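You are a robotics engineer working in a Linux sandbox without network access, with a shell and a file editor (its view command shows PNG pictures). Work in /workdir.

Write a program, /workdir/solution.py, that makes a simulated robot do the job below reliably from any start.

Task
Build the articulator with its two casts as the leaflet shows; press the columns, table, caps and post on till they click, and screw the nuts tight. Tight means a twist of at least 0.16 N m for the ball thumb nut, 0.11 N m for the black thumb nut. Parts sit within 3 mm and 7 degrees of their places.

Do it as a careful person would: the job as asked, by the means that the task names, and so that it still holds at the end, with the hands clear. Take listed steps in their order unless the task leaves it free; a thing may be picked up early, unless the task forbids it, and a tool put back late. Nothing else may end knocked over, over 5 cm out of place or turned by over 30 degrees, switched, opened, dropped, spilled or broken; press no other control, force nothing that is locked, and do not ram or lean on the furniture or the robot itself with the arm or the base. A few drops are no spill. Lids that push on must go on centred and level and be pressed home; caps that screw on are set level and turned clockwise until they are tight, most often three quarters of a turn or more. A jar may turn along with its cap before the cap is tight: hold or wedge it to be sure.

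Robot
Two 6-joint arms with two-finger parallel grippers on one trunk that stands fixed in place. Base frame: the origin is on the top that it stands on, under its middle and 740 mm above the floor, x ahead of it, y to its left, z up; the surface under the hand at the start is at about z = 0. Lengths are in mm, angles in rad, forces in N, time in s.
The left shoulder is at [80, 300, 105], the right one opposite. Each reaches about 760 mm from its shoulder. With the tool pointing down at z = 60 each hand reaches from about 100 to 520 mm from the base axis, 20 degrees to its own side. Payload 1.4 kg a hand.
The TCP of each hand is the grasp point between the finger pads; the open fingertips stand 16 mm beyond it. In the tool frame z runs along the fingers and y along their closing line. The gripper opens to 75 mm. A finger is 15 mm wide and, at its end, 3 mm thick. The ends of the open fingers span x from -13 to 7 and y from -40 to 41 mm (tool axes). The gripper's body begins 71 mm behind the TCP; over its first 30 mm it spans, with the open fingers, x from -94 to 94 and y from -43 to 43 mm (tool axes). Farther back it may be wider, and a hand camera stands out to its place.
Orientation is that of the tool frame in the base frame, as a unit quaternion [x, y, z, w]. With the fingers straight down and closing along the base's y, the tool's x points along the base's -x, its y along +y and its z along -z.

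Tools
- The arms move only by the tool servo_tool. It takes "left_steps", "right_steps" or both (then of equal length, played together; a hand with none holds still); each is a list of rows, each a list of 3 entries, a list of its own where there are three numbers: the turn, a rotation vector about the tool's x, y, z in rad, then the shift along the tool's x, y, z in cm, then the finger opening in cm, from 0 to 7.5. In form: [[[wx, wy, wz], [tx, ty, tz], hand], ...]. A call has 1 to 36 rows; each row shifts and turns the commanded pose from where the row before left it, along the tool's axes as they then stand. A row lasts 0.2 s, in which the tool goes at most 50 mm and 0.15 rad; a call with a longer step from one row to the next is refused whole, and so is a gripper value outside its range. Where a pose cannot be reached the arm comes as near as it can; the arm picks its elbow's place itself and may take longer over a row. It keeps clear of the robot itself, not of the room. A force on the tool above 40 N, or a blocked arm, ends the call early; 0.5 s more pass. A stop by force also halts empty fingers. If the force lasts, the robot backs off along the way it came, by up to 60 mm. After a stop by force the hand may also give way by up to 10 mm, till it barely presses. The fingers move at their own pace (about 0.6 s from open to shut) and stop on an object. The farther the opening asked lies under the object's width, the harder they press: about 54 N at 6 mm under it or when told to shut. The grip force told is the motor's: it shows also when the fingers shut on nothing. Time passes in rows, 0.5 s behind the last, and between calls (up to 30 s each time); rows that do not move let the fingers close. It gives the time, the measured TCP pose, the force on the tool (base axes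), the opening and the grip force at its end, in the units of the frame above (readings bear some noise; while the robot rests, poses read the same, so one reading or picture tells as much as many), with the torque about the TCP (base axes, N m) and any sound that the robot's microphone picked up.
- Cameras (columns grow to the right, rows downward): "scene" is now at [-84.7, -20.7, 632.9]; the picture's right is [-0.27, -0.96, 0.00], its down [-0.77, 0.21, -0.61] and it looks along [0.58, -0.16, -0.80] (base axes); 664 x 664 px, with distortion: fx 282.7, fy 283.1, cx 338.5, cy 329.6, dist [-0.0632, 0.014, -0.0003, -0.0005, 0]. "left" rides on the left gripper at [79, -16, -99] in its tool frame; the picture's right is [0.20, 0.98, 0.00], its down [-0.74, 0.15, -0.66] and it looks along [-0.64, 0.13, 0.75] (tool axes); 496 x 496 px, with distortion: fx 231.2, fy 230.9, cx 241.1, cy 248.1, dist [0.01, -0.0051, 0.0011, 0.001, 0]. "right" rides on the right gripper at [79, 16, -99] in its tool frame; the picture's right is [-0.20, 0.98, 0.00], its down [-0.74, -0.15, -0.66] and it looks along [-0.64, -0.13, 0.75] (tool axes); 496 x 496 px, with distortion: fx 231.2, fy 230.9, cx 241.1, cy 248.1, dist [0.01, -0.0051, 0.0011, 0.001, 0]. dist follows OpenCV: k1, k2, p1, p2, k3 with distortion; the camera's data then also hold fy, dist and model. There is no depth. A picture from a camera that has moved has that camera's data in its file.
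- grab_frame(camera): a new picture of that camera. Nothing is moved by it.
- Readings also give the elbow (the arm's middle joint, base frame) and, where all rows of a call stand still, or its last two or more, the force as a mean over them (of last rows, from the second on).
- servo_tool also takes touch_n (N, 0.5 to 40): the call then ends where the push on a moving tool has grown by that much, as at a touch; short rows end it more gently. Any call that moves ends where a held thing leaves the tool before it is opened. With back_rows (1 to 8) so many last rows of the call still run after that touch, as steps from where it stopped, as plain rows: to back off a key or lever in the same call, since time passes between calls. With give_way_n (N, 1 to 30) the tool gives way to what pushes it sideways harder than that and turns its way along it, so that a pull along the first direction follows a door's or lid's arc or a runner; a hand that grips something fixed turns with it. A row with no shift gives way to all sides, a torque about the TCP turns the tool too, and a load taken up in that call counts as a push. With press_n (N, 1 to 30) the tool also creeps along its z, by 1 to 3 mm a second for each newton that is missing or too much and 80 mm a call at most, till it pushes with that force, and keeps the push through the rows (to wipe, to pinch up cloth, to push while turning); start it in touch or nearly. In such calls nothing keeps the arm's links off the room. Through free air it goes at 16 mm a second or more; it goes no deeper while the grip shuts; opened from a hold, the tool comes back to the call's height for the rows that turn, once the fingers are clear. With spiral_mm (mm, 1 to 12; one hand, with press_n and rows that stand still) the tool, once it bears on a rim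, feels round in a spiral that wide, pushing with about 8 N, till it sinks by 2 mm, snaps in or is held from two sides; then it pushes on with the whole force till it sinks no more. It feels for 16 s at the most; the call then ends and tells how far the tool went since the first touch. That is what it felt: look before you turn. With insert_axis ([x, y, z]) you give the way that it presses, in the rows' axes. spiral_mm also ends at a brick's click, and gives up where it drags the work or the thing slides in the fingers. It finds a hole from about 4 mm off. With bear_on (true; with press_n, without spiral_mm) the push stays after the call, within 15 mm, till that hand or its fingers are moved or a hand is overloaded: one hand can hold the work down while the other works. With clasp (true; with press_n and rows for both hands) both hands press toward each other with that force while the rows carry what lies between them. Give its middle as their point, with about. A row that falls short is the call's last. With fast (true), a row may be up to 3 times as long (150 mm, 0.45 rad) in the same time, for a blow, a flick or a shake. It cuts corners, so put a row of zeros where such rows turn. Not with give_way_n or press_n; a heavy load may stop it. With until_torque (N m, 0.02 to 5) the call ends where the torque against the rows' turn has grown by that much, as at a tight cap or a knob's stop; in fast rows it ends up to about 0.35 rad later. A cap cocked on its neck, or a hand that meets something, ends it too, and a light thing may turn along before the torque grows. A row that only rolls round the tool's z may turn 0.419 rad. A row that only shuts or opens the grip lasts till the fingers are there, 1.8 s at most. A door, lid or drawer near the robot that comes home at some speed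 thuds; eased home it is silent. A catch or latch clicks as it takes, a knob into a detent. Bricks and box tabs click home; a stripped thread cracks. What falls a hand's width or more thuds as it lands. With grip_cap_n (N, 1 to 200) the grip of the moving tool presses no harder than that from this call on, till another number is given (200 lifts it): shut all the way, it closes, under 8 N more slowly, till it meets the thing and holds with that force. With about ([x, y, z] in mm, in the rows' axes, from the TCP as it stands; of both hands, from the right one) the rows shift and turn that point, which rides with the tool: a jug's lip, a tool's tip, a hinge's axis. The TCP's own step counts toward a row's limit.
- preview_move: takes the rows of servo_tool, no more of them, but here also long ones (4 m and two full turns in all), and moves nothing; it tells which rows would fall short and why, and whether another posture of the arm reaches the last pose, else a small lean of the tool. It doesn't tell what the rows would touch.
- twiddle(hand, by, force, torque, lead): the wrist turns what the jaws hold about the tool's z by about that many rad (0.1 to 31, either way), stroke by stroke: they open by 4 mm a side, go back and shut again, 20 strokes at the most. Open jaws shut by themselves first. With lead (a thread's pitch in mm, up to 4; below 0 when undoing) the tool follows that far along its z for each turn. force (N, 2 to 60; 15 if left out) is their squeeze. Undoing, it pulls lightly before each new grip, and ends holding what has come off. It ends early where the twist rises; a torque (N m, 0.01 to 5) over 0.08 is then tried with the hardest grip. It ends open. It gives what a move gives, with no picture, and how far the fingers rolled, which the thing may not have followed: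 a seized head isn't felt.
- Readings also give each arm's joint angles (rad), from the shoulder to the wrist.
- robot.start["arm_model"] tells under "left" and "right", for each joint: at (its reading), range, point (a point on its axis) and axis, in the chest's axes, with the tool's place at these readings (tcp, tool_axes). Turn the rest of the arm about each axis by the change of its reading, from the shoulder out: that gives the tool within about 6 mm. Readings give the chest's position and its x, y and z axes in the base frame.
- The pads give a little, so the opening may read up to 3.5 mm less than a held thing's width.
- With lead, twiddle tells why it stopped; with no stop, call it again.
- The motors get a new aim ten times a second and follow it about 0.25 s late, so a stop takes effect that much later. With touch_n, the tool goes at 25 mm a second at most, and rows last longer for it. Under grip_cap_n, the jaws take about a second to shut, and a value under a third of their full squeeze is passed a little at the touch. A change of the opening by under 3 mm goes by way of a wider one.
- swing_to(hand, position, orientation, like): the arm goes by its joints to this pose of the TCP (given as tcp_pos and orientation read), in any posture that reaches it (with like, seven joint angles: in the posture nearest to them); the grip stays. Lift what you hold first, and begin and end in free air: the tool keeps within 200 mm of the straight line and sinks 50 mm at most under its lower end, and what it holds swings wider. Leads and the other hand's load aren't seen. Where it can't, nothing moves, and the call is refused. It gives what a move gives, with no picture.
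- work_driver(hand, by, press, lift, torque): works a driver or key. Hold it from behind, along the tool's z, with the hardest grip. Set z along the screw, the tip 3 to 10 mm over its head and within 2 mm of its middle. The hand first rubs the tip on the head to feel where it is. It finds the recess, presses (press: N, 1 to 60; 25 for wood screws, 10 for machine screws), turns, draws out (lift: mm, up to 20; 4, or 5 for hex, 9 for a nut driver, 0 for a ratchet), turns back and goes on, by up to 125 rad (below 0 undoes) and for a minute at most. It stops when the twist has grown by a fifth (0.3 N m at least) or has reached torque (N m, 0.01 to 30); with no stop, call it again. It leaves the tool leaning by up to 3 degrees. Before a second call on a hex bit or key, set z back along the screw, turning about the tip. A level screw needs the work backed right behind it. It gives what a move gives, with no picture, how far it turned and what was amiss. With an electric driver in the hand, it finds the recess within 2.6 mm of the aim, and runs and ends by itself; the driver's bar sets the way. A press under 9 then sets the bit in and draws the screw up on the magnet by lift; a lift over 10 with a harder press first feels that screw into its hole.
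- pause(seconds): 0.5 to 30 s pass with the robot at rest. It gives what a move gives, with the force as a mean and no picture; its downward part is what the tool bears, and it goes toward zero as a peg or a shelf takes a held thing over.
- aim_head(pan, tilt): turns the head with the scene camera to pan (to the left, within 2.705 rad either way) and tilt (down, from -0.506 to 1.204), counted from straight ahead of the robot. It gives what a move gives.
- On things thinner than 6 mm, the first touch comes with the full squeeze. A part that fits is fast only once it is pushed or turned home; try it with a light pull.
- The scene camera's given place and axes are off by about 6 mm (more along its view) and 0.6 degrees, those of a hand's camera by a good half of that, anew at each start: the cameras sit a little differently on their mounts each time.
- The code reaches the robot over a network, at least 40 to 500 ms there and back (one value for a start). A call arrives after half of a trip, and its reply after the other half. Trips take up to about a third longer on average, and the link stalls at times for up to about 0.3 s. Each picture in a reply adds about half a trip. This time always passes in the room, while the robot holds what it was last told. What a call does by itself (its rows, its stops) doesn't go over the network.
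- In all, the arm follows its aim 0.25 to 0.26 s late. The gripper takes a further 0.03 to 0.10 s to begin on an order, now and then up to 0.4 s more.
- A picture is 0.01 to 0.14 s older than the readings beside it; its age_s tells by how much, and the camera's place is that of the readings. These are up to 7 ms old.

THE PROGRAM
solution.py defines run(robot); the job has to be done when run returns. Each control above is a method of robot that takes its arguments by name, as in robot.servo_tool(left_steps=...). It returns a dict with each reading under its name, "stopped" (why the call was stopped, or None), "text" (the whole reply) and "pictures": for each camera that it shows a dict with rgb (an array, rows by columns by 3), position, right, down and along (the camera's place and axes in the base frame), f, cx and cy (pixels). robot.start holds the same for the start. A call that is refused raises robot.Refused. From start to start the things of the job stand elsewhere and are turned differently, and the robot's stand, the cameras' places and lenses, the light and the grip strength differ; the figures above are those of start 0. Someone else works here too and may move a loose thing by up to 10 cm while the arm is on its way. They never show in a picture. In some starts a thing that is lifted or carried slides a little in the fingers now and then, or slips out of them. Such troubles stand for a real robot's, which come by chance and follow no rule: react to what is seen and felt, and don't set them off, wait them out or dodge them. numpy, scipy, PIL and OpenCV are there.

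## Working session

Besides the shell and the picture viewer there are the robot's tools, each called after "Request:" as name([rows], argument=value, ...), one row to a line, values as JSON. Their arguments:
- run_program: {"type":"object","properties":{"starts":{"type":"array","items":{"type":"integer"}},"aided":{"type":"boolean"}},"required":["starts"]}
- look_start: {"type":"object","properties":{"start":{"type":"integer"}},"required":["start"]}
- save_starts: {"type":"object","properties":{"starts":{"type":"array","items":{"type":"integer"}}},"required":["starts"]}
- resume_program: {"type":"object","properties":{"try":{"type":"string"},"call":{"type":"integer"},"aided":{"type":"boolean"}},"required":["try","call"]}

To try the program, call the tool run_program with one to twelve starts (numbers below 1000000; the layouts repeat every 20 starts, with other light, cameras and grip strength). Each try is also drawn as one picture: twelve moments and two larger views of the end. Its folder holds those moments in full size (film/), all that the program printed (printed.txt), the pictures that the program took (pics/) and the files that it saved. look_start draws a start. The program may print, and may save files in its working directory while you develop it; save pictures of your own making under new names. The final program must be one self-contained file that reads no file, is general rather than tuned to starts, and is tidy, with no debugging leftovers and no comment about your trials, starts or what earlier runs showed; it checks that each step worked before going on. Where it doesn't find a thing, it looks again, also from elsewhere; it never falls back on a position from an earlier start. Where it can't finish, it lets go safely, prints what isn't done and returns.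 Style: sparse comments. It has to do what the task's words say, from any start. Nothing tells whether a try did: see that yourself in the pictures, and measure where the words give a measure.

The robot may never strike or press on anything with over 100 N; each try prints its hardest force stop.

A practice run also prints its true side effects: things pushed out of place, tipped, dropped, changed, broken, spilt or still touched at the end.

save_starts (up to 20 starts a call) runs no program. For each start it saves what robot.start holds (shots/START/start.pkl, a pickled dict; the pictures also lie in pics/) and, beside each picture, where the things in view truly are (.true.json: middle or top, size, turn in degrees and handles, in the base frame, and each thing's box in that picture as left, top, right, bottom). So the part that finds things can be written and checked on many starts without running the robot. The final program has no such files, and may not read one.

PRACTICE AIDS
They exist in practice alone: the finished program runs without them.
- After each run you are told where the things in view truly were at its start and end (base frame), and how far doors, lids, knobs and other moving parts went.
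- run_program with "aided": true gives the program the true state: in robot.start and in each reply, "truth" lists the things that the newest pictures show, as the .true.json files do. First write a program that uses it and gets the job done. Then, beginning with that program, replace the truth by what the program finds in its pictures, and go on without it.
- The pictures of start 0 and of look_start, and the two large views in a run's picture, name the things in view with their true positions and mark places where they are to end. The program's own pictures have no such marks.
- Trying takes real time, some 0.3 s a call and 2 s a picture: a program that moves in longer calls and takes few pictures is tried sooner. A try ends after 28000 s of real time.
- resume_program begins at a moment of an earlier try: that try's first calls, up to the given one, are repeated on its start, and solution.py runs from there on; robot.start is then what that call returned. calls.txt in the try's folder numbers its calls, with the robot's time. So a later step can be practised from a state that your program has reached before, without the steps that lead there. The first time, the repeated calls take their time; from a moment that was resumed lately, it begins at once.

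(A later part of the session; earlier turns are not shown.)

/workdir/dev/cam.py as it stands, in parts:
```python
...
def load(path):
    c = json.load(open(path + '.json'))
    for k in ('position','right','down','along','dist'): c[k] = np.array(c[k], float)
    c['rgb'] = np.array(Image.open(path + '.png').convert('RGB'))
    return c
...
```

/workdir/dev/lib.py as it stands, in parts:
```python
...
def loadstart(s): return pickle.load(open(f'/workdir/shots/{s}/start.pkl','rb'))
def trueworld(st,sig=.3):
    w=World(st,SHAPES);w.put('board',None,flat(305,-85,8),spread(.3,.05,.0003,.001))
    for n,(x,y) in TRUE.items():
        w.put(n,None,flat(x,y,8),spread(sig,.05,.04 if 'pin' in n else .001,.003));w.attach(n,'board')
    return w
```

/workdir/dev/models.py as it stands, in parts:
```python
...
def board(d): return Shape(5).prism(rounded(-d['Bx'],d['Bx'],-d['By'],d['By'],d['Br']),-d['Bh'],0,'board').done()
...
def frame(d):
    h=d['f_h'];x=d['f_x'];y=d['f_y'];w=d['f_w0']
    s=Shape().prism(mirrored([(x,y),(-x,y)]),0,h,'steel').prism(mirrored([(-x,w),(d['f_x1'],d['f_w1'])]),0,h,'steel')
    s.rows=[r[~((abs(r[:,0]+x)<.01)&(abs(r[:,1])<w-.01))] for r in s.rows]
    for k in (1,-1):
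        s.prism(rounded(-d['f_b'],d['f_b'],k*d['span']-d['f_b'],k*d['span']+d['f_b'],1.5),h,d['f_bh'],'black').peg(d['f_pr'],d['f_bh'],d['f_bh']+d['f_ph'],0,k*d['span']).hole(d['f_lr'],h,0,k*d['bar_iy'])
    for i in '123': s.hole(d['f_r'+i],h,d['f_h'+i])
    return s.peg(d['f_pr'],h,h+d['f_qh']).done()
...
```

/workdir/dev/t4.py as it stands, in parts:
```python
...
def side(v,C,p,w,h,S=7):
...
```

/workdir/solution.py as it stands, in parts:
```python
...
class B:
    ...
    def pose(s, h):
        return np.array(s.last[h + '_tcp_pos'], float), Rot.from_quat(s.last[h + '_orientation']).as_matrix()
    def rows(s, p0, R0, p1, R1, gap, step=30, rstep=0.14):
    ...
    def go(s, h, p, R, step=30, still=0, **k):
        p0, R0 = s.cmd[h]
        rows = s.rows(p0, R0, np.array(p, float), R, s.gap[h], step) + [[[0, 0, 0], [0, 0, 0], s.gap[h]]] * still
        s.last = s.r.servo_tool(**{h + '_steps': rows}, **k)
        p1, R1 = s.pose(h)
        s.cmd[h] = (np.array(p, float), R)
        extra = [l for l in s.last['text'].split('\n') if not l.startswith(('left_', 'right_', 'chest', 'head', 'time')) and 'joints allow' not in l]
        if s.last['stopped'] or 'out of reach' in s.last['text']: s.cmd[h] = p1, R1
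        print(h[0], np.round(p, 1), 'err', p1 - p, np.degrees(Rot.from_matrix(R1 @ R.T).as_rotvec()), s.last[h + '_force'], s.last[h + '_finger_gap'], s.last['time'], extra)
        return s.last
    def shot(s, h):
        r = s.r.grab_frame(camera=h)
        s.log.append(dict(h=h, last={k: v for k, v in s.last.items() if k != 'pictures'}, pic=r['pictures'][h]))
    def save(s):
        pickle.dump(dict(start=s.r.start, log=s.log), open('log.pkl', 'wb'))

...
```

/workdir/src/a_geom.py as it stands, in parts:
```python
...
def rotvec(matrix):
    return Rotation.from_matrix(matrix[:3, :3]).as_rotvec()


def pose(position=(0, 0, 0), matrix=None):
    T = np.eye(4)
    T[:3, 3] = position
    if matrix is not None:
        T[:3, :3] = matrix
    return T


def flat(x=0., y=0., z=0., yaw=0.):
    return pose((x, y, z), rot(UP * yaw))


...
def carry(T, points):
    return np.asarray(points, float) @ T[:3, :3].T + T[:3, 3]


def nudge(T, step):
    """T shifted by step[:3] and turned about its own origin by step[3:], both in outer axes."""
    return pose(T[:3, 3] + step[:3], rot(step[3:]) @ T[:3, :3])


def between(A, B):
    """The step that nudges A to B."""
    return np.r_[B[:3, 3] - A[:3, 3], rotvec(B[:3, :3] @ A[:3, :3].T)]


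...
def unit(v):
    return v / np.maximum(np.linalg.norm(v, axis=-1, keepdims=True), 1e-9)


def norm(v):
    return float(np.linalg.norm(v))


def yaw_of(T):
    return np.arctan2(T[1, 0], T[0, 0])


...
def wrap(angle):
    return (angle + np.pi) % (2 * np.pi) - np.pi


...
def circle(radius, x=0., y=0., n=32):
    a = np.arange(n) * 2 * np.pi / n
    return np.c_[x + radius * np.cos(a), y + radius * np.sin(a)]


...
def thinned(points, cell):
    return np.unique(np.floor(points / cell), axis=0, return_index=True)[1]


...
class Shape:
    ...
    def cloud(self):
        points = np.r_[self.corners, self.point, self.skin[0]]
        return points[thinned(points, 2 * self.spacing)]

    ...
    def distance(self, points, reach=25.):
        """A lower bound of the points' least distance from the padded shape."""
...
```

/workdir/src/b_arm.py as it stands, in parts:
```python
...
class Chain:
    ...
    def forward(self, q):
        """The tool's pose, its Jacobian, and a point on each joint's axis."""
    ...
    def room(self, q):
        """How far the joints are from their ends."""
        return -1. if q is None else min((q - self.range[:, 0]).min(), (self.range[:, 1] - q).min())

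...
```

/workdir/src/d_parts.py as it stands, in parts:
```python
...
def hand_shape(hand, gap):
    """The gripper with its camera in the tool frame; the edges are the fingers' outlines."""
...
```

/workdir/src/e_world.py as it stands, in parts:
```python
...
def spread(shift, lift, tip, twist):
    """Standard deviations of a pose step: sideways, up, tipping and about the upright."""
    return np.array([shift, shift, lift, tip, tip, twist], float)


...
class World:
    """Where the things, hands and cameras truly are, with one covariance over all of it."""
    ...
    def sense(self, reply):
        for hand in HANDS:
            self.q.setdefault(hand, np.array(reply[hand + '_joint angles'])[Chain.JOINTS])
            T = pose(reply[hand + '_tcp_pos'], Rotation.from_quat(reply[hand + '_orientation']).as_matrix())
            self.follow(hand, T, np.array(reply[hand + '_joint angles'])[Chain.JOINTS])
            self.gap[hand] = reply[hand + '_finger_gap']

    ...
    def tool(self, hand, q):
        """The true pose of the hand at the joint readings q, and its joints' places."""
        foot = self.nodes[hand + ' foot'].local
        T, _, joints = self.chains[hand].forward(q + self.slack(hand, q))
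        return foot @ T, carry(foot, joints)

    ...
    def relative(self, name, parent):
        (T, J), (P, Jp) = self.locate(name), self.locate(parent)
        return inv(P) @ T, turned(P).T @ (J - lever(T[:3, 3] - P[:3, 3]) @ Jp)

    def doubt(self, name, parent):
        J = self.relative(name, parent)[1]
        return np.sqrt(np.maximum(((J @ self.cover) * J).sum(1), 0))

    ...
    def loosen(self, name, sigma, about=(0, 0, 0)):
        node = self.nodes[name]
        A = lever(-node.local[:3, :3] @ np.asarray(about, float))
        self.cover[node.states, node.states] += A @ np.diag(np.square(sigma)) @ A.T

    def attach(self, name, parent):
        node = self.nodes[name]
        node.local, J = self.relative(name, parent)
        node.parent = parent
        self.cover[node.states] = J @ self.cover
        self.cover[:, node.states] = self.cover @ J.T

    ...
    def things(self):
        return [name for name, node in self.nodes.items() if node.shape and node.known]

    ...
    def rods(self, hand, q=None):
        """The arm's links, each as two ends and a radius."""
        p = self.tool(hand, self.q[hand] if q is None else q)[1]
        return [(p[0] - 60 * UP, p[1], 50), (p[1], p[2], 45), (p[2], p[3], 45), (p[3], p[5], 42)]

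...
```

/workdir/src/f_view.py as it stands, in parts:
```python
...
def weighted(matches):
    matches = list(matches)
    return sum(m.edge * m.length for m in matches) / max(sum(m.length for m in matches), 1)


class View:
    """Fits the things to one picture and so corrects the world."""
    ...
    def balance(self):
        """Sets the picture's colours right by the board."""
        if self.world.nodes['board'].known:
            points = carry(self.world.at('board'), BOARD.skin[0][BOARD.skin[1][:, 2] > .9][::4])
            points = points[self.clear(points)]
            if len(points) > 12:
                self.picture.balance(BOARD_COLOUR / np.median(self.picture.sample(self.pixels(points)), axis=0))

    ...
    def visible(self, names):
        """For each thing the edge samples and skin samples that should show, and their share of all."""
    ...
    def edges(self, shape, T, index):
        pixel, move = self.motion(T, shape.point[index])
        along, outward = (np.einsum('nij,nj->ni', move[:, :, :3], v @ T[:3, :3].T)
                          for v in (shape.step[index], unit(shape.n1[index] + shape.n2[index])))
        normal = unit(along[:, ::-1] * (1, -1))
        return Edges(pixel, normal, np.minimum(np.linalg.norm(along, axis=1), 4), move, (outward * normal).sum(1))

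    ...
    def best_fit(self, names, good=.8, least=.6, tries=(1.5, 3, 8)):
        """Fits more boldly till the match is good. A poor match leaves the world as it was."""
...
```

```bash
cd /workdir && cat > src/g_arms.py <<'E'


# ---------------------------------------------------------------- moving

DOWN = np.diag([-1., 1., -1.])
MAST = (np.zeros(3), np.array([-30., 0, 600]), 45)


class Trouble(Exception):
    """A step did not work."""


def pointing(yaw, pitch):
    """Tool axes with the fingers pitched forward from straight down."""
    return rot(UP * yaw) @ rot((0, -pitch, 0)) @ DOWN


def raised(T, height):
    return pose(T[:3, 3] + height * UP, T[:3, :3])


def from_rod(points, rod):
    a, b, radius = rod
    share = np.clip((points - a) @ (b - a) / ((b - a) @ (b - a)), 0, 1)
    return np.linalg.norm(points - a - share[:, None] * (b - a), axis=1).min(initial=1e3) - radius


class Space:
    """What a hand and its load have to keep clear of: the things, the robot, and all that lies behind the board."""
    FAR = 30.

    def __init__(self, world, hand, gap, load=None, without=(), alone=False):
        self.world, self.hand = world, hand
        self.bodies = [(hand_shape(hand, round(gap)), np.eye(4))]
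        if load:
            self.bodies.append((world.shape(load), world.relative(load, hand)[0]))
        self.corners = np.concatenate([carry(T, shape.cloud[::3]) for shape, T in self.bodies[1:]] + [self.bodies[0][0].corners])
        self.things = [(world.shape(n), world.at(n)) for n in world.things() if n not in ('board', load, *without)]
        self.cloud = np.concatenate([np.empty((0, 3))] + [carry(T, shape.cloud) for shape, T in self.things])
        self.sparse = self.cloud[thinned(self.cloud, 12)]
        self.rods = [MAST, world.rods(hand)[0]]
        if not alone:
            other = HANDS[hand == 'left']
            self.rods += world.rods(other) + [(*carry(world.at(other), [(0, 0, -30), (0, 0, -110)]), 100)]
        self.board = world.at('board') if world.nodes['board'].known else None

    def clearance(self, q):
        T, joints = self.world.tool(self.hand, q)
        corners = carry(T, self.corners)
        least = min(from_rod(corners, rod) for rod in self.rods)
        for a, b in ((2, 3), (3, 5)):
            least = min(least, from_rod(self.sparse, (joints[a], joints[b], 50)))
        if self.board is not None:
            on_board = carry(inv(self.board), corners)
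            least = min(least, on_board[:, 2].min(), BOARD.high[0] + 45 - (on_board[:, 0] * np.sign(self.board[0, 0])).max())
        for shape, local in self.bodies:
            least = shape.distance(carry(inv(T @ local), self.cloud), min(least, self.FAR))
        for shape, place in self.things if least < 6 else ():
            least = shape.distance(carry(inv(place), corners), least)
        return least

    def walk(self, nodes, ends):
        """Joint readings along straight legs with their clearances; None if they come too near something."""
        path, first, last = [(nodes[0], ends[0])], *(self.world.tool(self.hand, q)[0][:3, 3] for q in (nodes[0], nodes[-1]))
        for a, b in zip(nodes, nodes[1:]):
            done = 0
            while done < 1:
                T, J, _ = self.world.chains[self.hand].forward(path[-1][0])
                rate = J @ (b - a)
                step = np.clip(4 + 1.2 * path[-1][1], 6, 40)
                done = min(1, done + 1 / max(norm(rate[:3]) / step, norm(rate[3:]) / min(step / 120, .135), 1e-6))
                q = a + (b - a) * done
                here, clear = self.world.tool(self.hand, q)[0][:3, 3], self.clearance(q)
                if clear < min(14, ends[0] - 1 + .15 * norm(here - first), ends[1] - 1 + .15 * norm(here - last)):
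                    return None
                path.append((q, clear))
        return [q for q, _ in path[1:]]

    def route(self, start, goal):
        """A free way between two postures: straight, else lifted by the shoulder, else by chance."""
        chain, chance = self.world.chains[self.hand], np.random.default_rng(0)
        ends, lift = [self.clearance(q) for q in (start, goal)], -np.eye(6)[1]
        ways = [[]] + [[start + a * lift, goal + b * lift] for a, b in sorted(product((0, .12, .25, .4, .6), repeat=2), key=sum)[1:]]
        ways += [[q + .25 * lift + chance.normal(size=6) * (.15, .25, .25, .3, .1, .2) for q in (start, goal)] for _ in range(150)]
        for vias in ways:
            if all(q is start or chain.room(q) > min(.05, chain.room(start) - .01) for q in vias):
                path = self.walk([start, *vias, goal], ends)
                if path is not None:
                    return path
        raise Trouble(f'no free way for the {self.hand} hand')


class Arms:
    """Moves the hands to true poses."""

    def __init__(self, robot, world):
        self.robot, self.world = robot, world
        self.opening, self.load = dict.fromkeys(HANDS, 75.), dict.fromkeys(HANDS)

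    def space(self, hand, without=()):
        return Space(self.world, hand, max(self.world.gap[hand], self.opening[hand]), self.load[hand], without)

    def play(self, hand, path, **options):
        """Runs rows through the joint readings of path; returns the last reply."""
        poses = [self.world.chains[hand].forward(q)[0] for q in [self.world.q[hand], *path]]
        steps = [inv(a) @ b for a, b in zip(poses, poses[1:])]
        rows = []
        for step in steps:
            count = int(max(norm(step[:3, 3]) / 49, norm(rotvec(step)) / .148)) + 1
            rows += [[list(rotvec(step) / count), list(rot(-rotvec(step) * k / count) @ step[:3, 3] / count / 10), self.opening[hand] / 10]
                     for k in range(count)]
        for i in range(0, len(rows), 36):
            reply = self.robot.servo_tool(**{hand + '_steps': rows[i:i + 36]}, **options)
            self.world.sense(reply)
            if reply['stopped']:
                break
        return reply

    def stay(self, hand, rows=1, **options):
        return self.play(hand, [self.world.q[hand]] * rows, **options)

    def grip(self, hand, opening, **options):
        self.opening[hand] = float(np.clip(opening, 0, 75))
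        return self.stay(hand, **options)

    def trace(self, hand, poses):
        path = [self.world.q[hand]]
        for T in poses:
            path.append(self.world.joints(hand, T, path[-1]))
            if self.world.chains[hand].room(path[-1]) < -.01:
                raise Trouble(f'out of reach of the {hand} hand')
        return path[1:]

    def line(self, hand, goal, step=12., **options):
        """Goes straight to a true pose."""
        start = self.world.at(hand)
        way = between(start, goal)
        count = int(max(norm(way[:3]), 130 * norm(way[3:])) / step) + 1
        return self.play(hand, self.trace(hand, [nudge(start, way * (k + 1) / count) for k in range(count)]), **options)

    def settle(self, hand, goal, within=.5):
        """Makes up for the joints' friction."""
        for _ in range(4):
            off = between(self.world.at(hand), goal)
            if norm(off[:2]) < within and abs(off[2]) < 2 * within and norm(off[3:]) < .012:
                break
            self.line(hand, goal, 6)

    def travel(self, hand, goal, opening=None):
        """Goes round whatever is in the way to the joint readings goal."""
        if opening is not None:
            self.opening[hand] = float(opening)
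        for _ in range(3):
            if not self.play(hand, self.space(hand).route(self.world.q[hand], goal))['stopped']:
                return
        raise Trouble(f'the {hand} hand is blocked')

    def park(self, hand):
        """Draws a hand back to its own side."""
        goal = np.array([.25 if hand == 'left' else -.25, -.35, .85, 1.05, np.pi / 2, 0])
        if abs(self.world.q[hand] - goal).max() > .1:
            self.travel(hand, goal)
E
cat > /tmp/q.py <<'E'
import sys;sys.path.insert(0,'/workdir/dev')
from lib import *
st=loadstart(0);w=trueworld(st)
for h in HANDS:
    for q in ([.25,-.35,.85,1.05,1.57,0],[.25,-.1,1.1,1.2,1.57,0],[0,-.2,1.0,1.1,1.57,0]):
        q=np.array(q);q[0]*=1 if h=='left' else -1
        T,p=w.tool(h,q);print(h,q,T[:3,3],np.degrees(np.arccos(-T[2,2])),p[2],p[3])
    sp=Space(w,h,75);t=time.time();print(sp.clearance(w.q[h]),time.time()-t,len(sp.cloud))
    t=time.time();[sp.clearance(w.q[h]) for _ in range(10)];print((time.time()-t)/10)
    t=time.time();path=sp.route(w.q[h],q);print(len(path),time.time()-t,[(w.tool(h,q)[0][:3,3].round().tolist(),round(sp.clearance(q))) for q in path])
E
python3 /tmp/q.py
```

```text
left [ 0.25 -0.35  0.85  1.05  1.57  0.  ] [288.15 241.72 555.7 ] 90.68329942581175 [ -7.92 317.41 353.03] [ 54.83 301.4  596.8 ]
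left [ 0.25 -0.1   1.1   1.2   1.57  0.  ] [384.34 217.17 372.25] 53.48473904405463 [ 54.26 301.53 367.71] [222.57 258.58 550.59]
left [ 0.   -0.2   1.    1.1   1.57  0.  ] [374.02 299.89 456.32] 70.6269647565877 [ 27.98 299.96 363.77] [161.89 299.98 577.51]
6.669079735023814 0.0034477710723876953 10257
0.00297091007232666
14 0.10017585754394531 [([399.0, 298.0, 120.0], 9), ([397.0, 298.0, 135.0], 14), ([396.0, 298.0, 146.0], 17), ([406.0, 298.0, 170.0], 15), ([412.0, 298.0, 191.0], 16), ([418.0, 298.0, 214.0], 19), ([421.0, 298.0, 240.0], 24), ([423.0, 299.0, 273.0], 30), ([421.0, 299.0, 312.0], 30), ([414.0, 299.0, 352.0], 30), ([403.0, 299.0, 391.0], 30), ([388.0, 300.0, 429.0], 30), ([374.0, 300.0, 456.0], 30), ([374.0, 300.0, 456.0], 30)]
right [-0.25 -0.35  0.85  1.05  1.57  0.  ] [ 288.12 -358.    555.72] 90.69655077365734 [  -7.95 -282.48  353.05] [  54.78 -298.54  596.87]
right [-0.25 -0.1   1.1   1.2   1.57  0.  ] [ 384.31 -382.57  372.3 ] 53.49808683583074 [  54.24 -298.37  367.73] [ 222.54 -341.4   550.66]
right [-0.   -0.2   1.    1.1   1.57  0.  ] [ 373.92 -299.86  456.35] 70.64027793274711 [  27.93 -299.94  363.79] [ 161.84 -299.99  577.59]
1.364193235855069 0.005581378936767578 10257
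0.005056071281433106
18 0.13274669647216797 [([388.0, -219.0, 131.0], 1), ([391.0, -220.0, 137.0], 2), ([393.0, -222.0, 143.0], 6), ([398.0, -224.0, 153.0], 9), ([402.0, -227.0, 167.0], 14), ([408.0, -231.0, 186.0], 14), ([412.0, -235.0, 207.0], 17), ([415.0, -241.0, 231.0], 22), ([416.0, -248.0, 261.0], 30), ([414.0, -257.0, 297.0], 30), ([407.0, -266.0, 335.0], 30), ([396.0, -275.0, 373.0], 30), ([381.0, -283.0, 409.0], 30), ([362.0, -291.0, 444.0], 30), ([339.0, -297.0, 477.0], 30), ([330.0, -300.0, 489.0], 30), ([362.0, -300.0, 466.0], 30), ([374.0, -300.0, 456.0], 30)]
```

```bash
cd /workdir && sed -i "s/goal = np.array(\[.25 if hand == 'left' else -.25, -.35, .85, 1.05, np.pi \/ 2, 0\])/goal = np.array([-.35, -.15, 1.6, 1.3, np.pi \/ 2, 0])/" src/g_arms.py && cat > src/h_plan.py <<'E'


# ---------------------------------------------------------------- choosing grips

Stance = namedtuple('Stance', 'cost pose q')
Plan = namedtuple('Plan', 'cost hand grip grasp pick place')
HOVER = 40.


def grasp(grip, way, pitch):
    """The hand's pose in a part's frame."""
    R, x = pointing(way - np.pi / 2, pitch), 3.5 * np.sin(pitch)
    return pose((grip.x, grip.y, grip.low + (6.2 - x) * abs(np.sin(pitch))) - R @ (x, 0, 16.3), R)


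def alike(T, turns):
    """The poses in which a part looks as it does at T."""
    return [T @ flat(yaw=2 * np.pi * k / (turns or 24)) for k in range(turns or 24)]


def nearest(T, turns, like):
    """Of the poses in which a part looks as it does at T, the one nearest to like."""
    yaw = yaw_of(inv(T) @ like)
    return T @ flat(yaw=np.round(yaw * turns / (2 * np.pi)) * 2 * np.pi / turns if turns else yaw)


def stance(space, poses, rise, limit):
    """The cheapest of the hand's poses that is free and in reach, also when raised by rise."""
    world, hand, found, best = space.world, space.hand, [], None
    chain = world.chains[hand]
    for T in poses:
        q = world.joints(hand, T)
        high = world.joints(hand, raised(T, rise), q) if chain.room(q) > .06 else None
        if chain.room(high) > .03:
            room = min(chain.room(q), chain.room(high))
            found.append((2 * max(.2 - room, 0) + .08 * q[5] ** 2 + .15 * (q[4] - np.pi / 2) ** 2 + max(1.1 - q[2], 0), T, q, high))
    for cost, T, q, high in sorted(found, key=lambda f: f[0]):
        if cost >= limit:
            break
        if space.clearance(q) > .8:
            clear = min(space.clearance(world.joints(hand, raised(T, h), q)) for h in (7, (7 + rise) / 2, rise))
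            cost += .06 * max(8 - clear, 0) + .3 * max(3 - clear, 0)
            if clear > 1.2 and cost < limit:
                best, limit = Stance(cost, T, q), cost
    return best


def plan_move(world, name, source, target, rises, upright=False):
    """The best hand and grip for taking a part from one pose to another, or None."""
    part, best, limit = PARTS[name], None, 9.
    moved = norm(source[:3, 3] - world.at(name)[:3, 3]) > 1
    for pitch in np.radians([0] if upright else [0, 8, 16, 24, 32, 40, 48, 56, -8]):
        for hand, grip in product(HANDS, part.grips) if .9 * abs(pitch) < limit else ():
            taking = Space(world, hand, min(grip.width + 14, 75), without=[name] * moved, alone=True)
            leaving = Space(world, hand, min(grip.width + 8, 75), without=[name], alone=True)
            for way in [np.pi / 2] if grip.way is None else [grip.way, grip.way + np.pi]:
                G, cost = grasp(grip, way, pitch), .9 * abs(pitch) + .15 * part.grips.index(grip)
                place = stance(leaving, [T @ G for T in alike(target, part.turns)], rises[1], limit - cost)
                pick = place and stance(taking, [T @ G for T in alike(source, part.turns)], rises[0], limit - cost - place.cost)
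                if pick:
                    best = Plan(cost + place.cost + pick.cost, hand, grip, G, pick, place)
                    limit = best.cost
    return best


def free_spots(world, name):
    """Empty places on the board, the nearest to the base first."""
    board = world.at('board')
    cloud = np.concatenate([carry(world.at(n), world.shape(n).cloud[::3]) for n in world.things() if n not in ('board', name)])
    spots = [board @ flat(x, y) for x, y in product(range(-120, 121, 20), range(-320, 321, 20))]
    spots = [T for T in spots if np.linalg.norm(cloud[:, :2] - T[:2, 3], axis=1).min() > world.shape(name).radius + 20]
    return sorted(spots, key=lambda T: norm(T[:3, 3] - world.at('base')[:3, 3]))
E
cat > /tmp/q.py <<'E'
import sys;sys.path.insert(0,'/workdir/dev')
from lib import *
st=loadstart(int(sys.argv[1]));w=trueworld(st)
for h in HANDS: print(w.tool(h,np.array([-.35,-.15,1.6,1.3,np.pi/2,0]))[0][:3,3])
def show(p): return None if p is None else f"{p.hand} c{p.cost:.2f} grip{PARTS[n].grips.index(p.grip)} pitch {np.degrees(np.arccos(-p.grasp[2,2])):.0f} | pick c{p.pick.cost:.2f} {p.pick.pose[:3,3].round()} yaw {np.degrees(wrap(yaw_of(p.pick.pose)+np.pi)):.0f} {p.pick.q} | place c{p.place.cost:.2f} {p.place.pose[:3,3].round()} yaw {np.degrees(wrap(yaw_of(p.place.pose)+np.pi)):.0f} {p.place.q}"
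for n,part in PARTS.items():
    t=time.time();target=w.at(part.on)@pose(part.seat);rises=(40 if part.joint=='pin' else 15,part.depth+6)
    p=plan_move(w,n,w.at(n),target,rises,part.joint=='screw')
    print(n,f'{time.time()-t:.1f}s',show(p))
    if p is None:
        for S in free_spots(w,n)[:40]:
            b=plan_move(w,n,S,target,rises,part.joint=='screw');a=b and plan_move(w,n,w.at(n),S,(15,15))
            if a: print('   ',S[:3,3],show(a),'\n   ',show(b),f'{time.time()-t:.1f}s');break
    w.put(n,part.on,pose(part.seat),spread(.2,.2,.002,.002))
E
python3 /tmp/q.py 0
```

```text
[310.7  391.38 216.03]
[ 310.63 -391.33  216.1 ]
red column 2.9s left c0.33 grip0 pitch 8 | pick c0.20 [420. 157.  65.] yaw -75 [ 0.42  0.48  1.45  1.12  1.46 -0.88] | place c0.00 [309. -28.  83.] yaw -60 [ 0.93  0.6   1.19  1.21  1.55 -0.12]
blue column 4.0s left c0.56 grip0 pitch 24 | pick c0.14 [415. 220.  65.] yaw 0 [0.24 0.16 1.9  0.67 1.67 0.22] | place c0.05 [ 307. -135.   83.] yaw -60 [1.06 0.71 1.05 0.96 1.57 0.01]
cross bar 0.8s right c0.25 grip0 pitch 8 | pick c0.07 [230.  53.  27.] yaw 90 [ 1.14  0.54  1.51  0.96  1.51 -0.42] | place c0.05 [310. -87. 111.] yaw 90 [ 0.75  0.24  1.59  1.21  1.47 -0.81]
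left ball nut 0.9s left c0.67 grip0 pitch 0 | pick c0.07 [360. 155.  27.] yaw -30 [ 0.46  0.45  1.66  1.03  1.57 -0.06] | place c0.60 [310. -30. 121.] yaw -165 [ 1.03  0.51  1.2   1.43  1.57 -1.85]
right ball nut 0.5s None
    [245.  -5.   8.] left c0.10 grip0 pitch 0 | pick c0.06 [360. 220.  27.] yaw 0 [0.23 0.37 1.78 0.99 1.57 0.23] | place c0.04 [245.  -5.  27.] yaw -105 [ 1.11  0.5   1.6   1.05  1.57 -0.72] 
    right c0.16 grip0 pitch 0 | pick c0.04 [245.  -5.  27.] yaw 105 [ 1.1   0.46  1.64  1.03  1.57 -0.74] | place c0.12 [ 310. -140.  121.] yaw 30 [0.56 0.26 1.54 1.33 1.57 0.04] 2.1s
green plate 2.8s right c0.85 grip0 pitch 32 | pick c0.17 [ 226. -200.   27.] yaw 0 [ 0.72 -0.57  2.66  0.61  1.93  0.64] | place c0.18 [251. -85.  45.] yaw 0 [ 0.99 -0.09  2.26  0.64  2.03  0.92]
incisal table 1.4s left c0.05 grip0 pitch 0 | pick c0.05 [300. 155.  26.] yaw -30 [0.54 0.27 1.92 0.95 1.57 0.02] | place c0.00 [192. -85.  44.] yaw -60 [1.22 0.74 1.13 1.27 1.57 0.18]
lower cast 2.4s None
    [ 225. -185.    8.] right c0.48 grip1 pitch 0 | pick c0.28 [ 230. -297.   36.] yaw 90 [ 0.27 -0.32  2.45  1.01  1.57 -1.3 ] | place c0.05 [ 225. -185.   36.] yaw 90 [ 0.77 -0.1   2.28  0.96  1.57 -0.8 ] 
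    right c0.50 grip0 pitch 24 | pick c0.04 [ 228. -185.   37.] yaw 0 [ 0.69 -0.41  2.5   0.71  1.83  0.64] | place c0.08 [253. -85.  64.] yaw 0 [ 0.92 -0.05  2.11  0.81  1.9   0.87] 4.7s
wax bite 2.1s right c0.42 grip0 pitch 16 | pick c0.08 [332.  78.  27.] yaw 20 [0.95 0.73 1.21 0.97 1.73 0.58] | place c0.08 [253. -67.  90.] yaw 20 [0.89 0.05 1.91 0.94 1.71 0.52]
upper cast 1.4s right c0.29 grip0 pitch 0 | pick c0.25 [ 238. -394.   46.] yaw 0 [-0.4  -0.07  2.21  1.    1.57 -0.4 ] | place c0.04 [258. -85. 116.] yaw 0 [0.73 0.2  1.65 1.3  1.57 0.73]
orange plate 2.4s right c0.60 grip0 pitch 16 | pick c0.24 [ 324. -240.   27.] yaw 0 [ 0.23 -0.02  2.23  0.65  1.63  0.22] | place c0.10 [254. -85. 136.] yaw 0 [0.85 0.01 1.76 1.19 1.78 0.83]
upper frame 0.9s right c0.41 grip0 pitch 16 | pick c0.09 [ 390. -360.   27.] yaw 0 [-0.18  0.22  1.97  0.68  1.52 -0.17] | place c0.07 [270. -85. 145.] yaw 0 [0.81 0.05 1.68 1.22 1.77 0.79]
black nut 0.9s right c0.48 grip0 pitch 0 | pick c0.10 [405. -50.  27.] yaw 75 [ 0.69  0.8   1.1   1.24  1.57 -0.62] | place c0.38 [244. -85. 155.] yaw 0 [0.76 0.16 1.53 1.45 1.57 0.76]
post 4.9s left c0.64 grip0 pitch 24 | pick c0.14 [295. 221.  39.] yaw -15 [ 0.33 -0.26  2.41  0.57  1.6   0.06] | place c0.12 [307. -80. 167.] yaw -60 [ 0.99  0.53  0.98  1.2   1.55 -0.05]
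left teal cap 3.1s right c0.40 grip0 pitch 16 | pick c0.13 [239. 157.  27.] yaw 75 [ 1.2   0.83  1.03  1.    1.54 -0.11] | place c0.02 [307. -33. 162.] yaw 45 [0.83 0.28 1.35 1.23 1.58 0.04]
right teal cap 4.0s right c0.62 grip0 pitch 32 | pick c0.06 [238. 213.  27.] yaw 75 [ 1.23  0.77  1.2   0.61  1.53 -0.07] | place c0.06 [ 305. -145.  162.] yaw 45 [ 0.52 -0.26  1.96  0.9   1.43 -0.23]
incisal pin 3.6s right c0.64 grip0 pitch 32 | pick c0.14 [ 408. -250.  130.] yaw 0 [ 0.17 -0.04  1.89  0.73  1.66  0.14] | place c0.00 [188. -91. 160.] yaw 60 [ 1.01 -0.44  2.08  0.94  1.55 -0.03]
left lock pin 3.3s right c0.73 grip0 pitch 16 | pick c0.10 [ 413. -173.   69.] yaw 60 [ 0.34  0.34  1.63  0.95  1.39 -0.69] | place c0.37 [310. -61. 156.] yaw 90 [ 0.76  0.23  1.43  1.29  1.37 -0.79]
right lock pin 2.9s right c0.67 grip0 pitch 24 | pick c0.07 [ 410. -213.   69.] yaw 30 [ 0.22  0.15  1.89  0.69  1.45 -0.28] | place c0.22 [ 309. -118.  156.] yaw 75 [ 0.57 -0.03  1.73  1.12  1.29 -0.69]
red cap 1.4s right c0.33 grip0 pitch 16 | pick c0.08 [ 403. -113.   27.] yaw 60 [ 0.49  0.43  1.68  0.79  1.43 -0.54] | place c0.00 [190. -88. 179.] yaw 60 [ 1.02 -0.16  1.74  1.27  1.56 -0.03]
```

```bash
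cd /workdir && cat > src/i_eyes.py <<'E'


# ---------------------------------------------------------------- looking

def matched(match):
    return match is not None and match.edge > .5 and match.tint > .3


class Eyes:
    """Keeps the world up to date from pictures."""

    def __init__(self, robot, world, arms):
        self.robot, self.world, self.arms = robot, world, arms

    def look(self, camera, unsure=()):
        """Takes a picture and fits it; the unsure things are fitted one by one after the rest."""
        world = self.world
        view = View(world, camera, self.robot.grab_frame(camera=camera)['pictures'][camera])
        if view.hand and world.gap[camera] > 45 and not self.arms.load[camera] and world.doubt(view.camera, camera)[:3].max() > .25:
            view.best_fit([camera])
        unsure = [*unsure, *filter(None, [self.arms.load.get(camera)])]
        view.matches = view.best_fit([n for n in world.things() if n not in unsure and n not in self.arms.load.values()])
        view.balance()
        for name in unsure:
            view.matches.update(view.best_fit([name]))
        return view
E
cat > src/j_job.py <<'E'


# ---------------------------------------------------------------- the job

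class Job:
    def __init__(self, robot):
        self.robot, self.world = robot, World(robot.start, SHAPES)
        self.arms = Arms(robot, self.world)
        self.eyes = Eyes(robot, self.world, self.arms)
        self.done = []

    def begin(self):
        world, arms = self.world, self.arms
        for hand in HANDS:
            View(world, hand, self.robot.start['pictures'][hand]).best_fit([hand])
            arms.play(hand, [world.q[hand] - np.eye(6)[1] * lift for lift in (.03, .08, .16, .25)])
        for hand in HANDS:
            arms.park(hand)
        self.eyes.look('scene')

    def seat_of(self, name):
        return self.world.at(PARTS[name].on) @ pose(PARTS[name].seat)

    def plan(self, name, source, target, upright=False):
        part = PARTS[name]
        return plan_move(self.world, name, source, target, (40 if part.joint == 'pin' else 15, part.depth + 6), upright)

    def hover(self, hand, T, height, opening=None):
        """Travels to a pose over T, pitched forward as far as the arm needs for that height."""
        world, chain, near = self.world, self.world.chains[hand], self.world.joints(hand, T)
        side = np.cross(unit((T[:3, 3] - chain.point[0]) * (1, 1, 0)), UP)
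        for pitch in np.arange(0, .8, .08):
            q = world.joints(hand, nudge(T, np.r_[height * UP, pitch * side]), near)
            if chain.room(q) > .05:
                return self.arms.travel(hand, q, opening)
        raise Trouble(f'out of reach of the {hand} hand')

    def take(self, name, plan):
        world, arms, part, hand = self.world, self.arms, PARTS[name], plan.hand
        arms.park(HANDS[hand == 'left'])

        def goal():
            return nearest(world.at(name), part.turns, plan.pick.pose @ inv(plan.grasp)) @ plan.grasp

        self.hover(hand, goal(), HOVER, min(plan.grip.width + 14, 75))
        world.loosen(name, spread(1, 0, 0, .03 * bool(part.turns)))
        self.eyes.look(hand, [name])
        arms.line(hand, raised(goal(), 5))
        self.eyes.look(hand)
        arms.settle(hand, raised(goal(), 5), .8)
        arms.line(hand, goal(), 3)
        arms.settle(hand, goal(), .8)
        arms.grip(hand, 0)
        if not -4.5 < world.gap[hand] - plan.grip.width < 2:
            raise Trouble(f'missed the {name}')
        self.hold(name, plan)
        arms.line(hand, raised(world.at(hand), 40 if part.joint == 'pin' else 15), 8)

    def hold(self, name, plan):
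        """The fingers have centred the part and squared it to their pads."""
        world, hand = self.world, plan.hand
        world.attach(name, hand)
        local = world.nodes[name].local
        G = inv(nearest(inv(plan.grasp), PARTS[name].turns, local))
        off = between(inv(G), local)
        centre = np.array([plan.grip.x, plan.grip.y, (plan.grip.low + plan.grip.high) / 2])
        local = pose(local[:3, 3], rot((0, off[4], 0)) @ G[:3, :3].T)
        local[:3, 3] += carry(world.nodes[name].local, centre) * (1, 0, 1) - carry(local, centre)
        world.put(name, hand, local, np.zeros(6))
        world.loosen(name, (1, .3, .7, .01, .03, .01 * bool(PARTS[name].turns)), centre)
        self.arms.load[hand] = name

    def carrying(self, hand, name, target, like):
        """The hand's pose that brings the held part to target."""
        local = self.world.relative(name, hand)[0]
        return nearest(target, PARTS[name].turns, like @ local) @ inv(local)

    def align(self, hand, name, target, like, height):
        """Brings the held part to a height over its target by sight."""
        world, arms = self.world, self.arms
        self.hover(hand, self.carrying(hand, name, target(), like), height + 18)
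        world.loosen(name, (1, .1, 1, .002, .03, .002))
        for step in range(4):
            self.eyes.look(hand)
            goal = raised(self.carrying(hand, name, target(), like), height)
            off = between(world.at(name), goal @ world.relative(name, hand)[0])
            print('  off', off[:3].round(2), np.degrees(off[3:]).round(2))
            if norm(off[:2]) < .6 and abs(off[2]) < 2 and norm(off[3:]) < .02:
                return
            arms.line(hand, goal, 8)
            arms.settle(hand, goal, .4)

    def release(self, hand, name, parent, width):
        world, arms = self.world, self.arms
        arms.grip(hand, width + 8)
        arms.load[hand] = None
        world.attach(name, parent)
        world.loosen(name, spread(.7, 1.5, .02, .02))
        arms.line(hand, raised(world.at(hand), 14), 7)

    def set_down(self, name, plan, spot):
        world, arms, hand = self.world, self.arms, plan.hand
        self.align(hand, name, lambda: spot, plan.place.pose, 4)
        arms.line(hand, raised(self.carrying(hand, name, spot, plan.place.pose), -1), 2)
        self.release(hand, name, 'board', plan.grip.width)
        self.eyes.look(hand, [name])

    def down(self, hand):
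        """The way straight down onto the base, in the rows' axes."""
        world = self.world
        q = world.joints(hand, nudge(world.at(hand), np.r_[-5 * world.at('base')[:3, 2], 0, 0, 0]), world.q[hand])
        return list(unit((inv(world.read[hand]) @ world.chains[hand].forward(q)[0])[:3, 3]))

    def fit(self, name, plan):
        world, arms, part, hand = self.world, self.arms, PARTS[name], plan.hand
        self.align(hand, name, lambda: self.seat_of(name), plan.place.pose, part.depth + 3)
        arms.line(hand, raised(self.carrying(hand, name, self.seat_of(name), plan.place.pose), -1), 2, touch_n=10)
        print('  lowered', (inv(self.seat_of(name)) @ world.at(name))[:3, 3])
        self.eyes.look(hand)
        print('  seen', (inv(self.seat_of(name)) @ world.at(name))[:3, 3])
        arms.stay(hand, 10, press_n=25 if part.joint == 'click' else 6, insert_axis=self.down(hand))
        print('  pressed', (inv(self.seat_of(name)) @ world.at(name))[:3, 3])
        self.release(hand, name, part.on, plan.grip.width)
        self.eyes.look(hand, [name])
        print('  ends', world.nodes[name].local[:3, 3], np.degrees(rotvec(world.nodes[name].local)))

    def add(self, name):
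        world, upright = self.world, PARTS[name].joint == 'screw'
        plan = self.plan(name, world.at(name), self.seat_of(name), upright)
        for spot in free_spots(world, name)[:40] if plan is None else ():
            first = self.plan(name, spot, self.seat_of(name), upright) and self.plan(name, world.at(name), spot)
            if first:
                self.take(name, first)
                self.set_down(name, first, spot)
                plan = self.plan(name, world.at(name), self.seat_of(name), upright)
                break
        if plan is None:
            raise Trouble(f'no way to carry the {name}')
        self.take(name, plan)
        self.fit(name, plan)


def run(robot):
    job = Job(robot)
    job.begin()
    for name in PARTS:
        job.add(name)
E
cat > dev/wrap.py <<'E'


# ================================================================ DEV ONLY
import pickle, os, time, sys, traceback, builtins, glob
from PIL import Image, ImageDraw
np.set_printoptions(precision=2, suppress=True, linewidth=200)
LOG = open('log.txt', 'w', buffering=1)
def log(*a): builtins.print(*a, file=LOG)
def print(*a):
    log(*a)
    if not str(a[0]).startswith(' '): builtins.print(*a)
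def short(k):
    out = {}
    for a, v in k.items():
        if a.endswith('_steps'):
            out[a[0]] = f"{len(v)}rows {np.round(10 * np.sum([r[1] for r in v], 0), 1)} {np.round(np.sum([r[0] for r in v], 0), 2)} g{10 * v[-1][2]:.0f}"
        else: out[a] = np.round(v, 2).tolist() if isinstance(v, (list, float)) else v
    return ' '.join(f'{a}={v}' for a, v in out.items())
class Spy:
    def __init__(s, robot):
        s.r, s.start, s.Refused, s.n, s.f = robot, robot.start, robot.Refused, 0, open('calls.pkl', 'wb')
        pickle.dump(robot.start, s.f)
    def __getattr__(s, name):
        def call(**k):
            s.n += 1
            try: r = getattr(s.r, name)(**k)
            except s.Refused as e:
                log(s.n, name, short(k), 'REFUSED', e); pickle.dump((name, k, None), s.f); raise
            pickle.dump((name, k, dict(r)), s.f); s.f.flush()
            if name != 'grab_frame':
                h = k.get('hand') or ('left' if 'left_steps' in k else 'right')
                extra = [l for l in r['text'].split('\n') if l.strip() and not l.startswith(('left_', 'right_', 'chest', 'head', 'time')) and 'joints allow' not in l]
                log(s.n, f"t{r['time']:.0f}", '' if name == 'servo_tool' else name, short(k), '->', r[h + '_tcp_pos'], 'F', r[h + '_force'], 'M', r[h + '_moment'], 'gap', r[h + '_finger_gap'], r[h + '_gripper_force'], *extra)
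            return r
        return call
def overlay(view, S=2, gamma=.75, text=''):
    w = view.world; im = cv2.resize((255 * (view.picture.rgb / 255.) ** gamma).astype(np.uint8), None, fx=S, fy=S, interpolation=cv2.INTER_CUBIC)
    for n, (i, _, _) in (view.visible(w.things()) if w.things() else {}).items():
        e = view.edges(w.shape(n), w.relative(n, view.camera)[0], i)
        for p in (e.pixel + .5) * S - .5: cv2.circle(im, (int(round(p[0])), int(round(p[1]))), 0, (0, 255, 255), -1)
    im = Image.fromarray(im); im = im.rotate(180) if view.hand else im
    ImageDraw.Draw(im).text((5, im.height - 14), text, fill=(255, 255, 0))
    return im
_look = Eyes.look
def look(self, camera, *a, **k):
    t = time.process_time(); v = _look(self, camera, *a, **k); n = self.robot.n
    focus = [x for x in [*(a[0] if a else ()), self.arms.load.get(camera)] if x]
    log(n, 'LOOK', camera, f'{time.process_time() - t:.1f}s all {weighted(v.matches.values()):.2f}', {x: np.round(m, 2).tolist() for x, m in v.matches.items() if x in focus or not matched(m)})
    os.makedirs('ov', exist_ok=True); overlay(v, text=f'{n} {camera} {focus}').save(f'ov/{n:04d}.jpg', quality=88)
    return v
Eyes.look = look
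TRUE = {'base': (310, -85), 'red column': (420, 155), 'blue column': (420, 220), 'cross bar': (230, 55), 'left ball nut': (360, 155), 'right ball nut': (360, 220), 'incisal table': (300, 155), 'black nut': (405, -50),
 'left teal cap': (240, 160), 'right teal cap': (240, 220), 'red cap': (405, -110), 'post': (300, 220), 'green plate': (225, -200), 'lower cast': (230, -297), 'upper cast': (230, -394), 'wax bite': (327, 60), 'orange plate': (320, -240), 'upper frame': (430, -360),
 'left lock pin': (415, -170), 'right lock pin': (415, -210), 'incisal pin': (415, -250), 'rack': (415, -210)}
def prior(w):
    w.put('board', None, flat(305, -85, 8), spread(.3, .05, .0003, .001))
    for n, (x, y) in TRUE.items():
        w.put(n, None, flat(x, y, 8), spread(.5, .05, .04 if 'pin' in n else .001, .005)); w.attach(n, 'board')
def snapshot(job):
    shapes = {n: x.shape for n, x in job.world.nodes.items()}
    for x in job.world.nodes.values(): x.shape = None
    def plain(o): return {k: v for k, v in vars(o).items() if k not in ('robot', 'world', 'arms', 'eyes')}
    w = dict(vars(job.world)); w['nodes'] = {n: vars(x) for n, x in w['nodes'].items()}; w['chains'] = {n: vars(x) for n, x in w['chains'].items()}
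    os.makedirs('snap', exist_ok=True)
    pickle.dump((w, plain(job.arms), plain(job.eyes), plain(job), job.robot.n), open(f'snap/{job.robot.n:04d}.pkl', 'wb'))
    for n, x in job.world.nodes.items(): x.shape = shapes[n]
    log('SNAP', job.robot.n)
def revive(robot, path):
    w, arms, eyes, rest, robot.n = pickle.load(open(path, 'rb'))
    def make(cls, d):
        o = cls.__new__(cls); vars(o).update(d); return o
    w['nodes'] = {n: make(Node, dict(d, shape=SHAPES.get(n))) for n, d in w['nodes'].items()}; w['chains'] = {n: make(Chain, d) for n, d in w['chains'].items()}
    world = make(World, w); A = Arms(robot, world); vars(A).update(arms); E = Eyes(robot, world, A); vars(E).update(eyes)
    return make(Job, dict(rest, robot=robot, world=world, arms=A, eyes=E))
E
cat > dev/build.py <<'E'
import sys,glob
s=''.join(open(f).read() for f in sorted(glob.glob('/workdir/src/[a-z]_*.py')))
if len(sys.argv)>1: s+=open('/workdir/dev/wrap.py').read()+'\n'+open(sys.argv[1]).read()
open('/workdir/solution.py','w').write(s);compile(s,'solution.py','exec');print(len(s.split('\n')),'lines')
E
cat > dev/m1.py <<'E'
def run(robot):
    robot = Spy(robot)
    try:
        job = Job(robot); prior(job.world); job.begin()
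        for name in list(PARTS)[:3]:
            snapshot(job); print(name); job.add(name); job.done.append(name)
        snapshot(job)
    except Exception:
        print(traceback.format_exc())
E
python3 dev/build.py dev/m1.py
```

```text
1484 lines
```

Request:
run_program(starts=[0])

```text
start 0: the program ran to its end; ended at 56 s after 32 calls; force stops 0; side effects: none; picture: runs/008_start0/film.png
truly, at the start (base frame, mm): cross bar middle [230.0, 55.0, 13.0], turned -90.0 degrees; green mounting plate middle [225.0, -200.0, 16.0], turned -90.0 degrees; yellow lower cast middle [230.0, -297.0, 28.0], turned -90.0 degrees; pink wax bite middle [327.0, 60.0, 14.0], turned -90.0 degrees; orange mounting plate middle [320.0, -240.0, 22.0], turned -90.0 degrees; upper frame middle [371.0, -360.0, 21.0], turned -90.0 degrees; yellow lock pin middle [415.0, -170.0, 37.0], turned -90.0 degrees; yellow lock pin middle [415.0, -210.0, 37.0], turned -90.0 degrees; incisal pin middle [415.0, -250.0, 73.0], turned -90.0 degrees; red column middle [420.0, 155.0, 51.0], turned -90.0 degrees; blue column middle [420.0, 220.0, 51.0], turned -90.0 degrees; ball thumb nut middle [360.0, 155.0, 24.0], turned -90.0 degrees; ball thumb nut middle [360.0, 220.0, 24.0], turned -90.0 degrees; incisal table middle [300.0, 155.0, 14.0], turned -90.0 degrees; black thumb nut middle [405.0, -50.0, 15.0], turned -90.0 degrees; teal condyle cap middle [240.0, 160.0, 14.0], turned -90.0 degrees
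truly, at the end (base frame, mm): cross bar middle [230.0, 55.0, 13.0], turned -90.0 degrees; green mounting plate middle [225.0, -200.0, 16.0], turned -90.0 degrees; yellow lower cast middle [230.0, -297.0, 28.0], turned -90.0 degrees; pink wax bite middle [327.0, 60.0, 14.0], turned -90.0 degrees; blue upper cast middle [230.0, -394.0, 32.0], turned -90.0 degrees; orange mounting plate middle [320.0, -240.0, 22.0], turned -90.0 degrees; upper frame middle [372.0, -360.0, 21.0], turned -90.0 degrees; yellow lock pin middle [415.0, -170.0, 37.0], turned -90.0 degrees; yellow lock pin middle [415.0, -210.0, 37.0], turned -90.0 degrees; incisal pin middle [415.0, -250.0, 73.0], turned -90.0 degrees; red column middle [310.0, -30.0, 69.0], turned -74.0 degrees; blue column middle [420.0, 220.0, 51.0], turned -90.0 degrees; ball thumb nut middle [360.0, 155.0, 24.0], turned -90.0 degrees; ball thumb nut middle [360.0, 220.0, 24.0], turned -90.0 degrees; incisal table middle [300.0, 155.0, 14.0], turned -90.0 degrees; black thumb nut middle [405.0, -50.0, 15.0], turned -90.0 degrees
red column
blue column
Traceback (most recent call last):
  File "solution.py", line 1480, in run
    snapshot(job); print(name); job.add(name); job.done.append(name)
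                                ~~~~~~~^^^^^^
  File "solution.py", line 1391, in add
    self.take(name, plan)
    ~~~~~~~~~^^^^^^^^^^^^
  File "solution.py", line 1297, in take
    self.hover(hand, goal(), HOVER, min(plan.grip.width + 14, 75))
    ~~~~~~~~~~^^^^^^^^^^^^^^^^^^^^^^^^^^^^^^^^^^^^^^^^^^^^^^^^^^^^
  File "solution.py", line 1287, in hover
    return self.arms.travel(hand, q, opening)
           ~~~~~~~~~~~~~~~~^^^^^^^^^^^^^^^^^^
  File "solution.py", line 1146, in travel
    if not self.play(hand, self.space(hand).route(self.world.q[hand], goal))['stopped']:
                           ~~~~~~~~~~~~~~~~~~~~~~^^^^^^^^^^^^^^^^^^^^^^^^^^
  File "solution.py", line 1082, in route
    raise Trouble(f'no free way for the {self.hand} hand')
<run_path>.Trouble: no free way for the left hand
```

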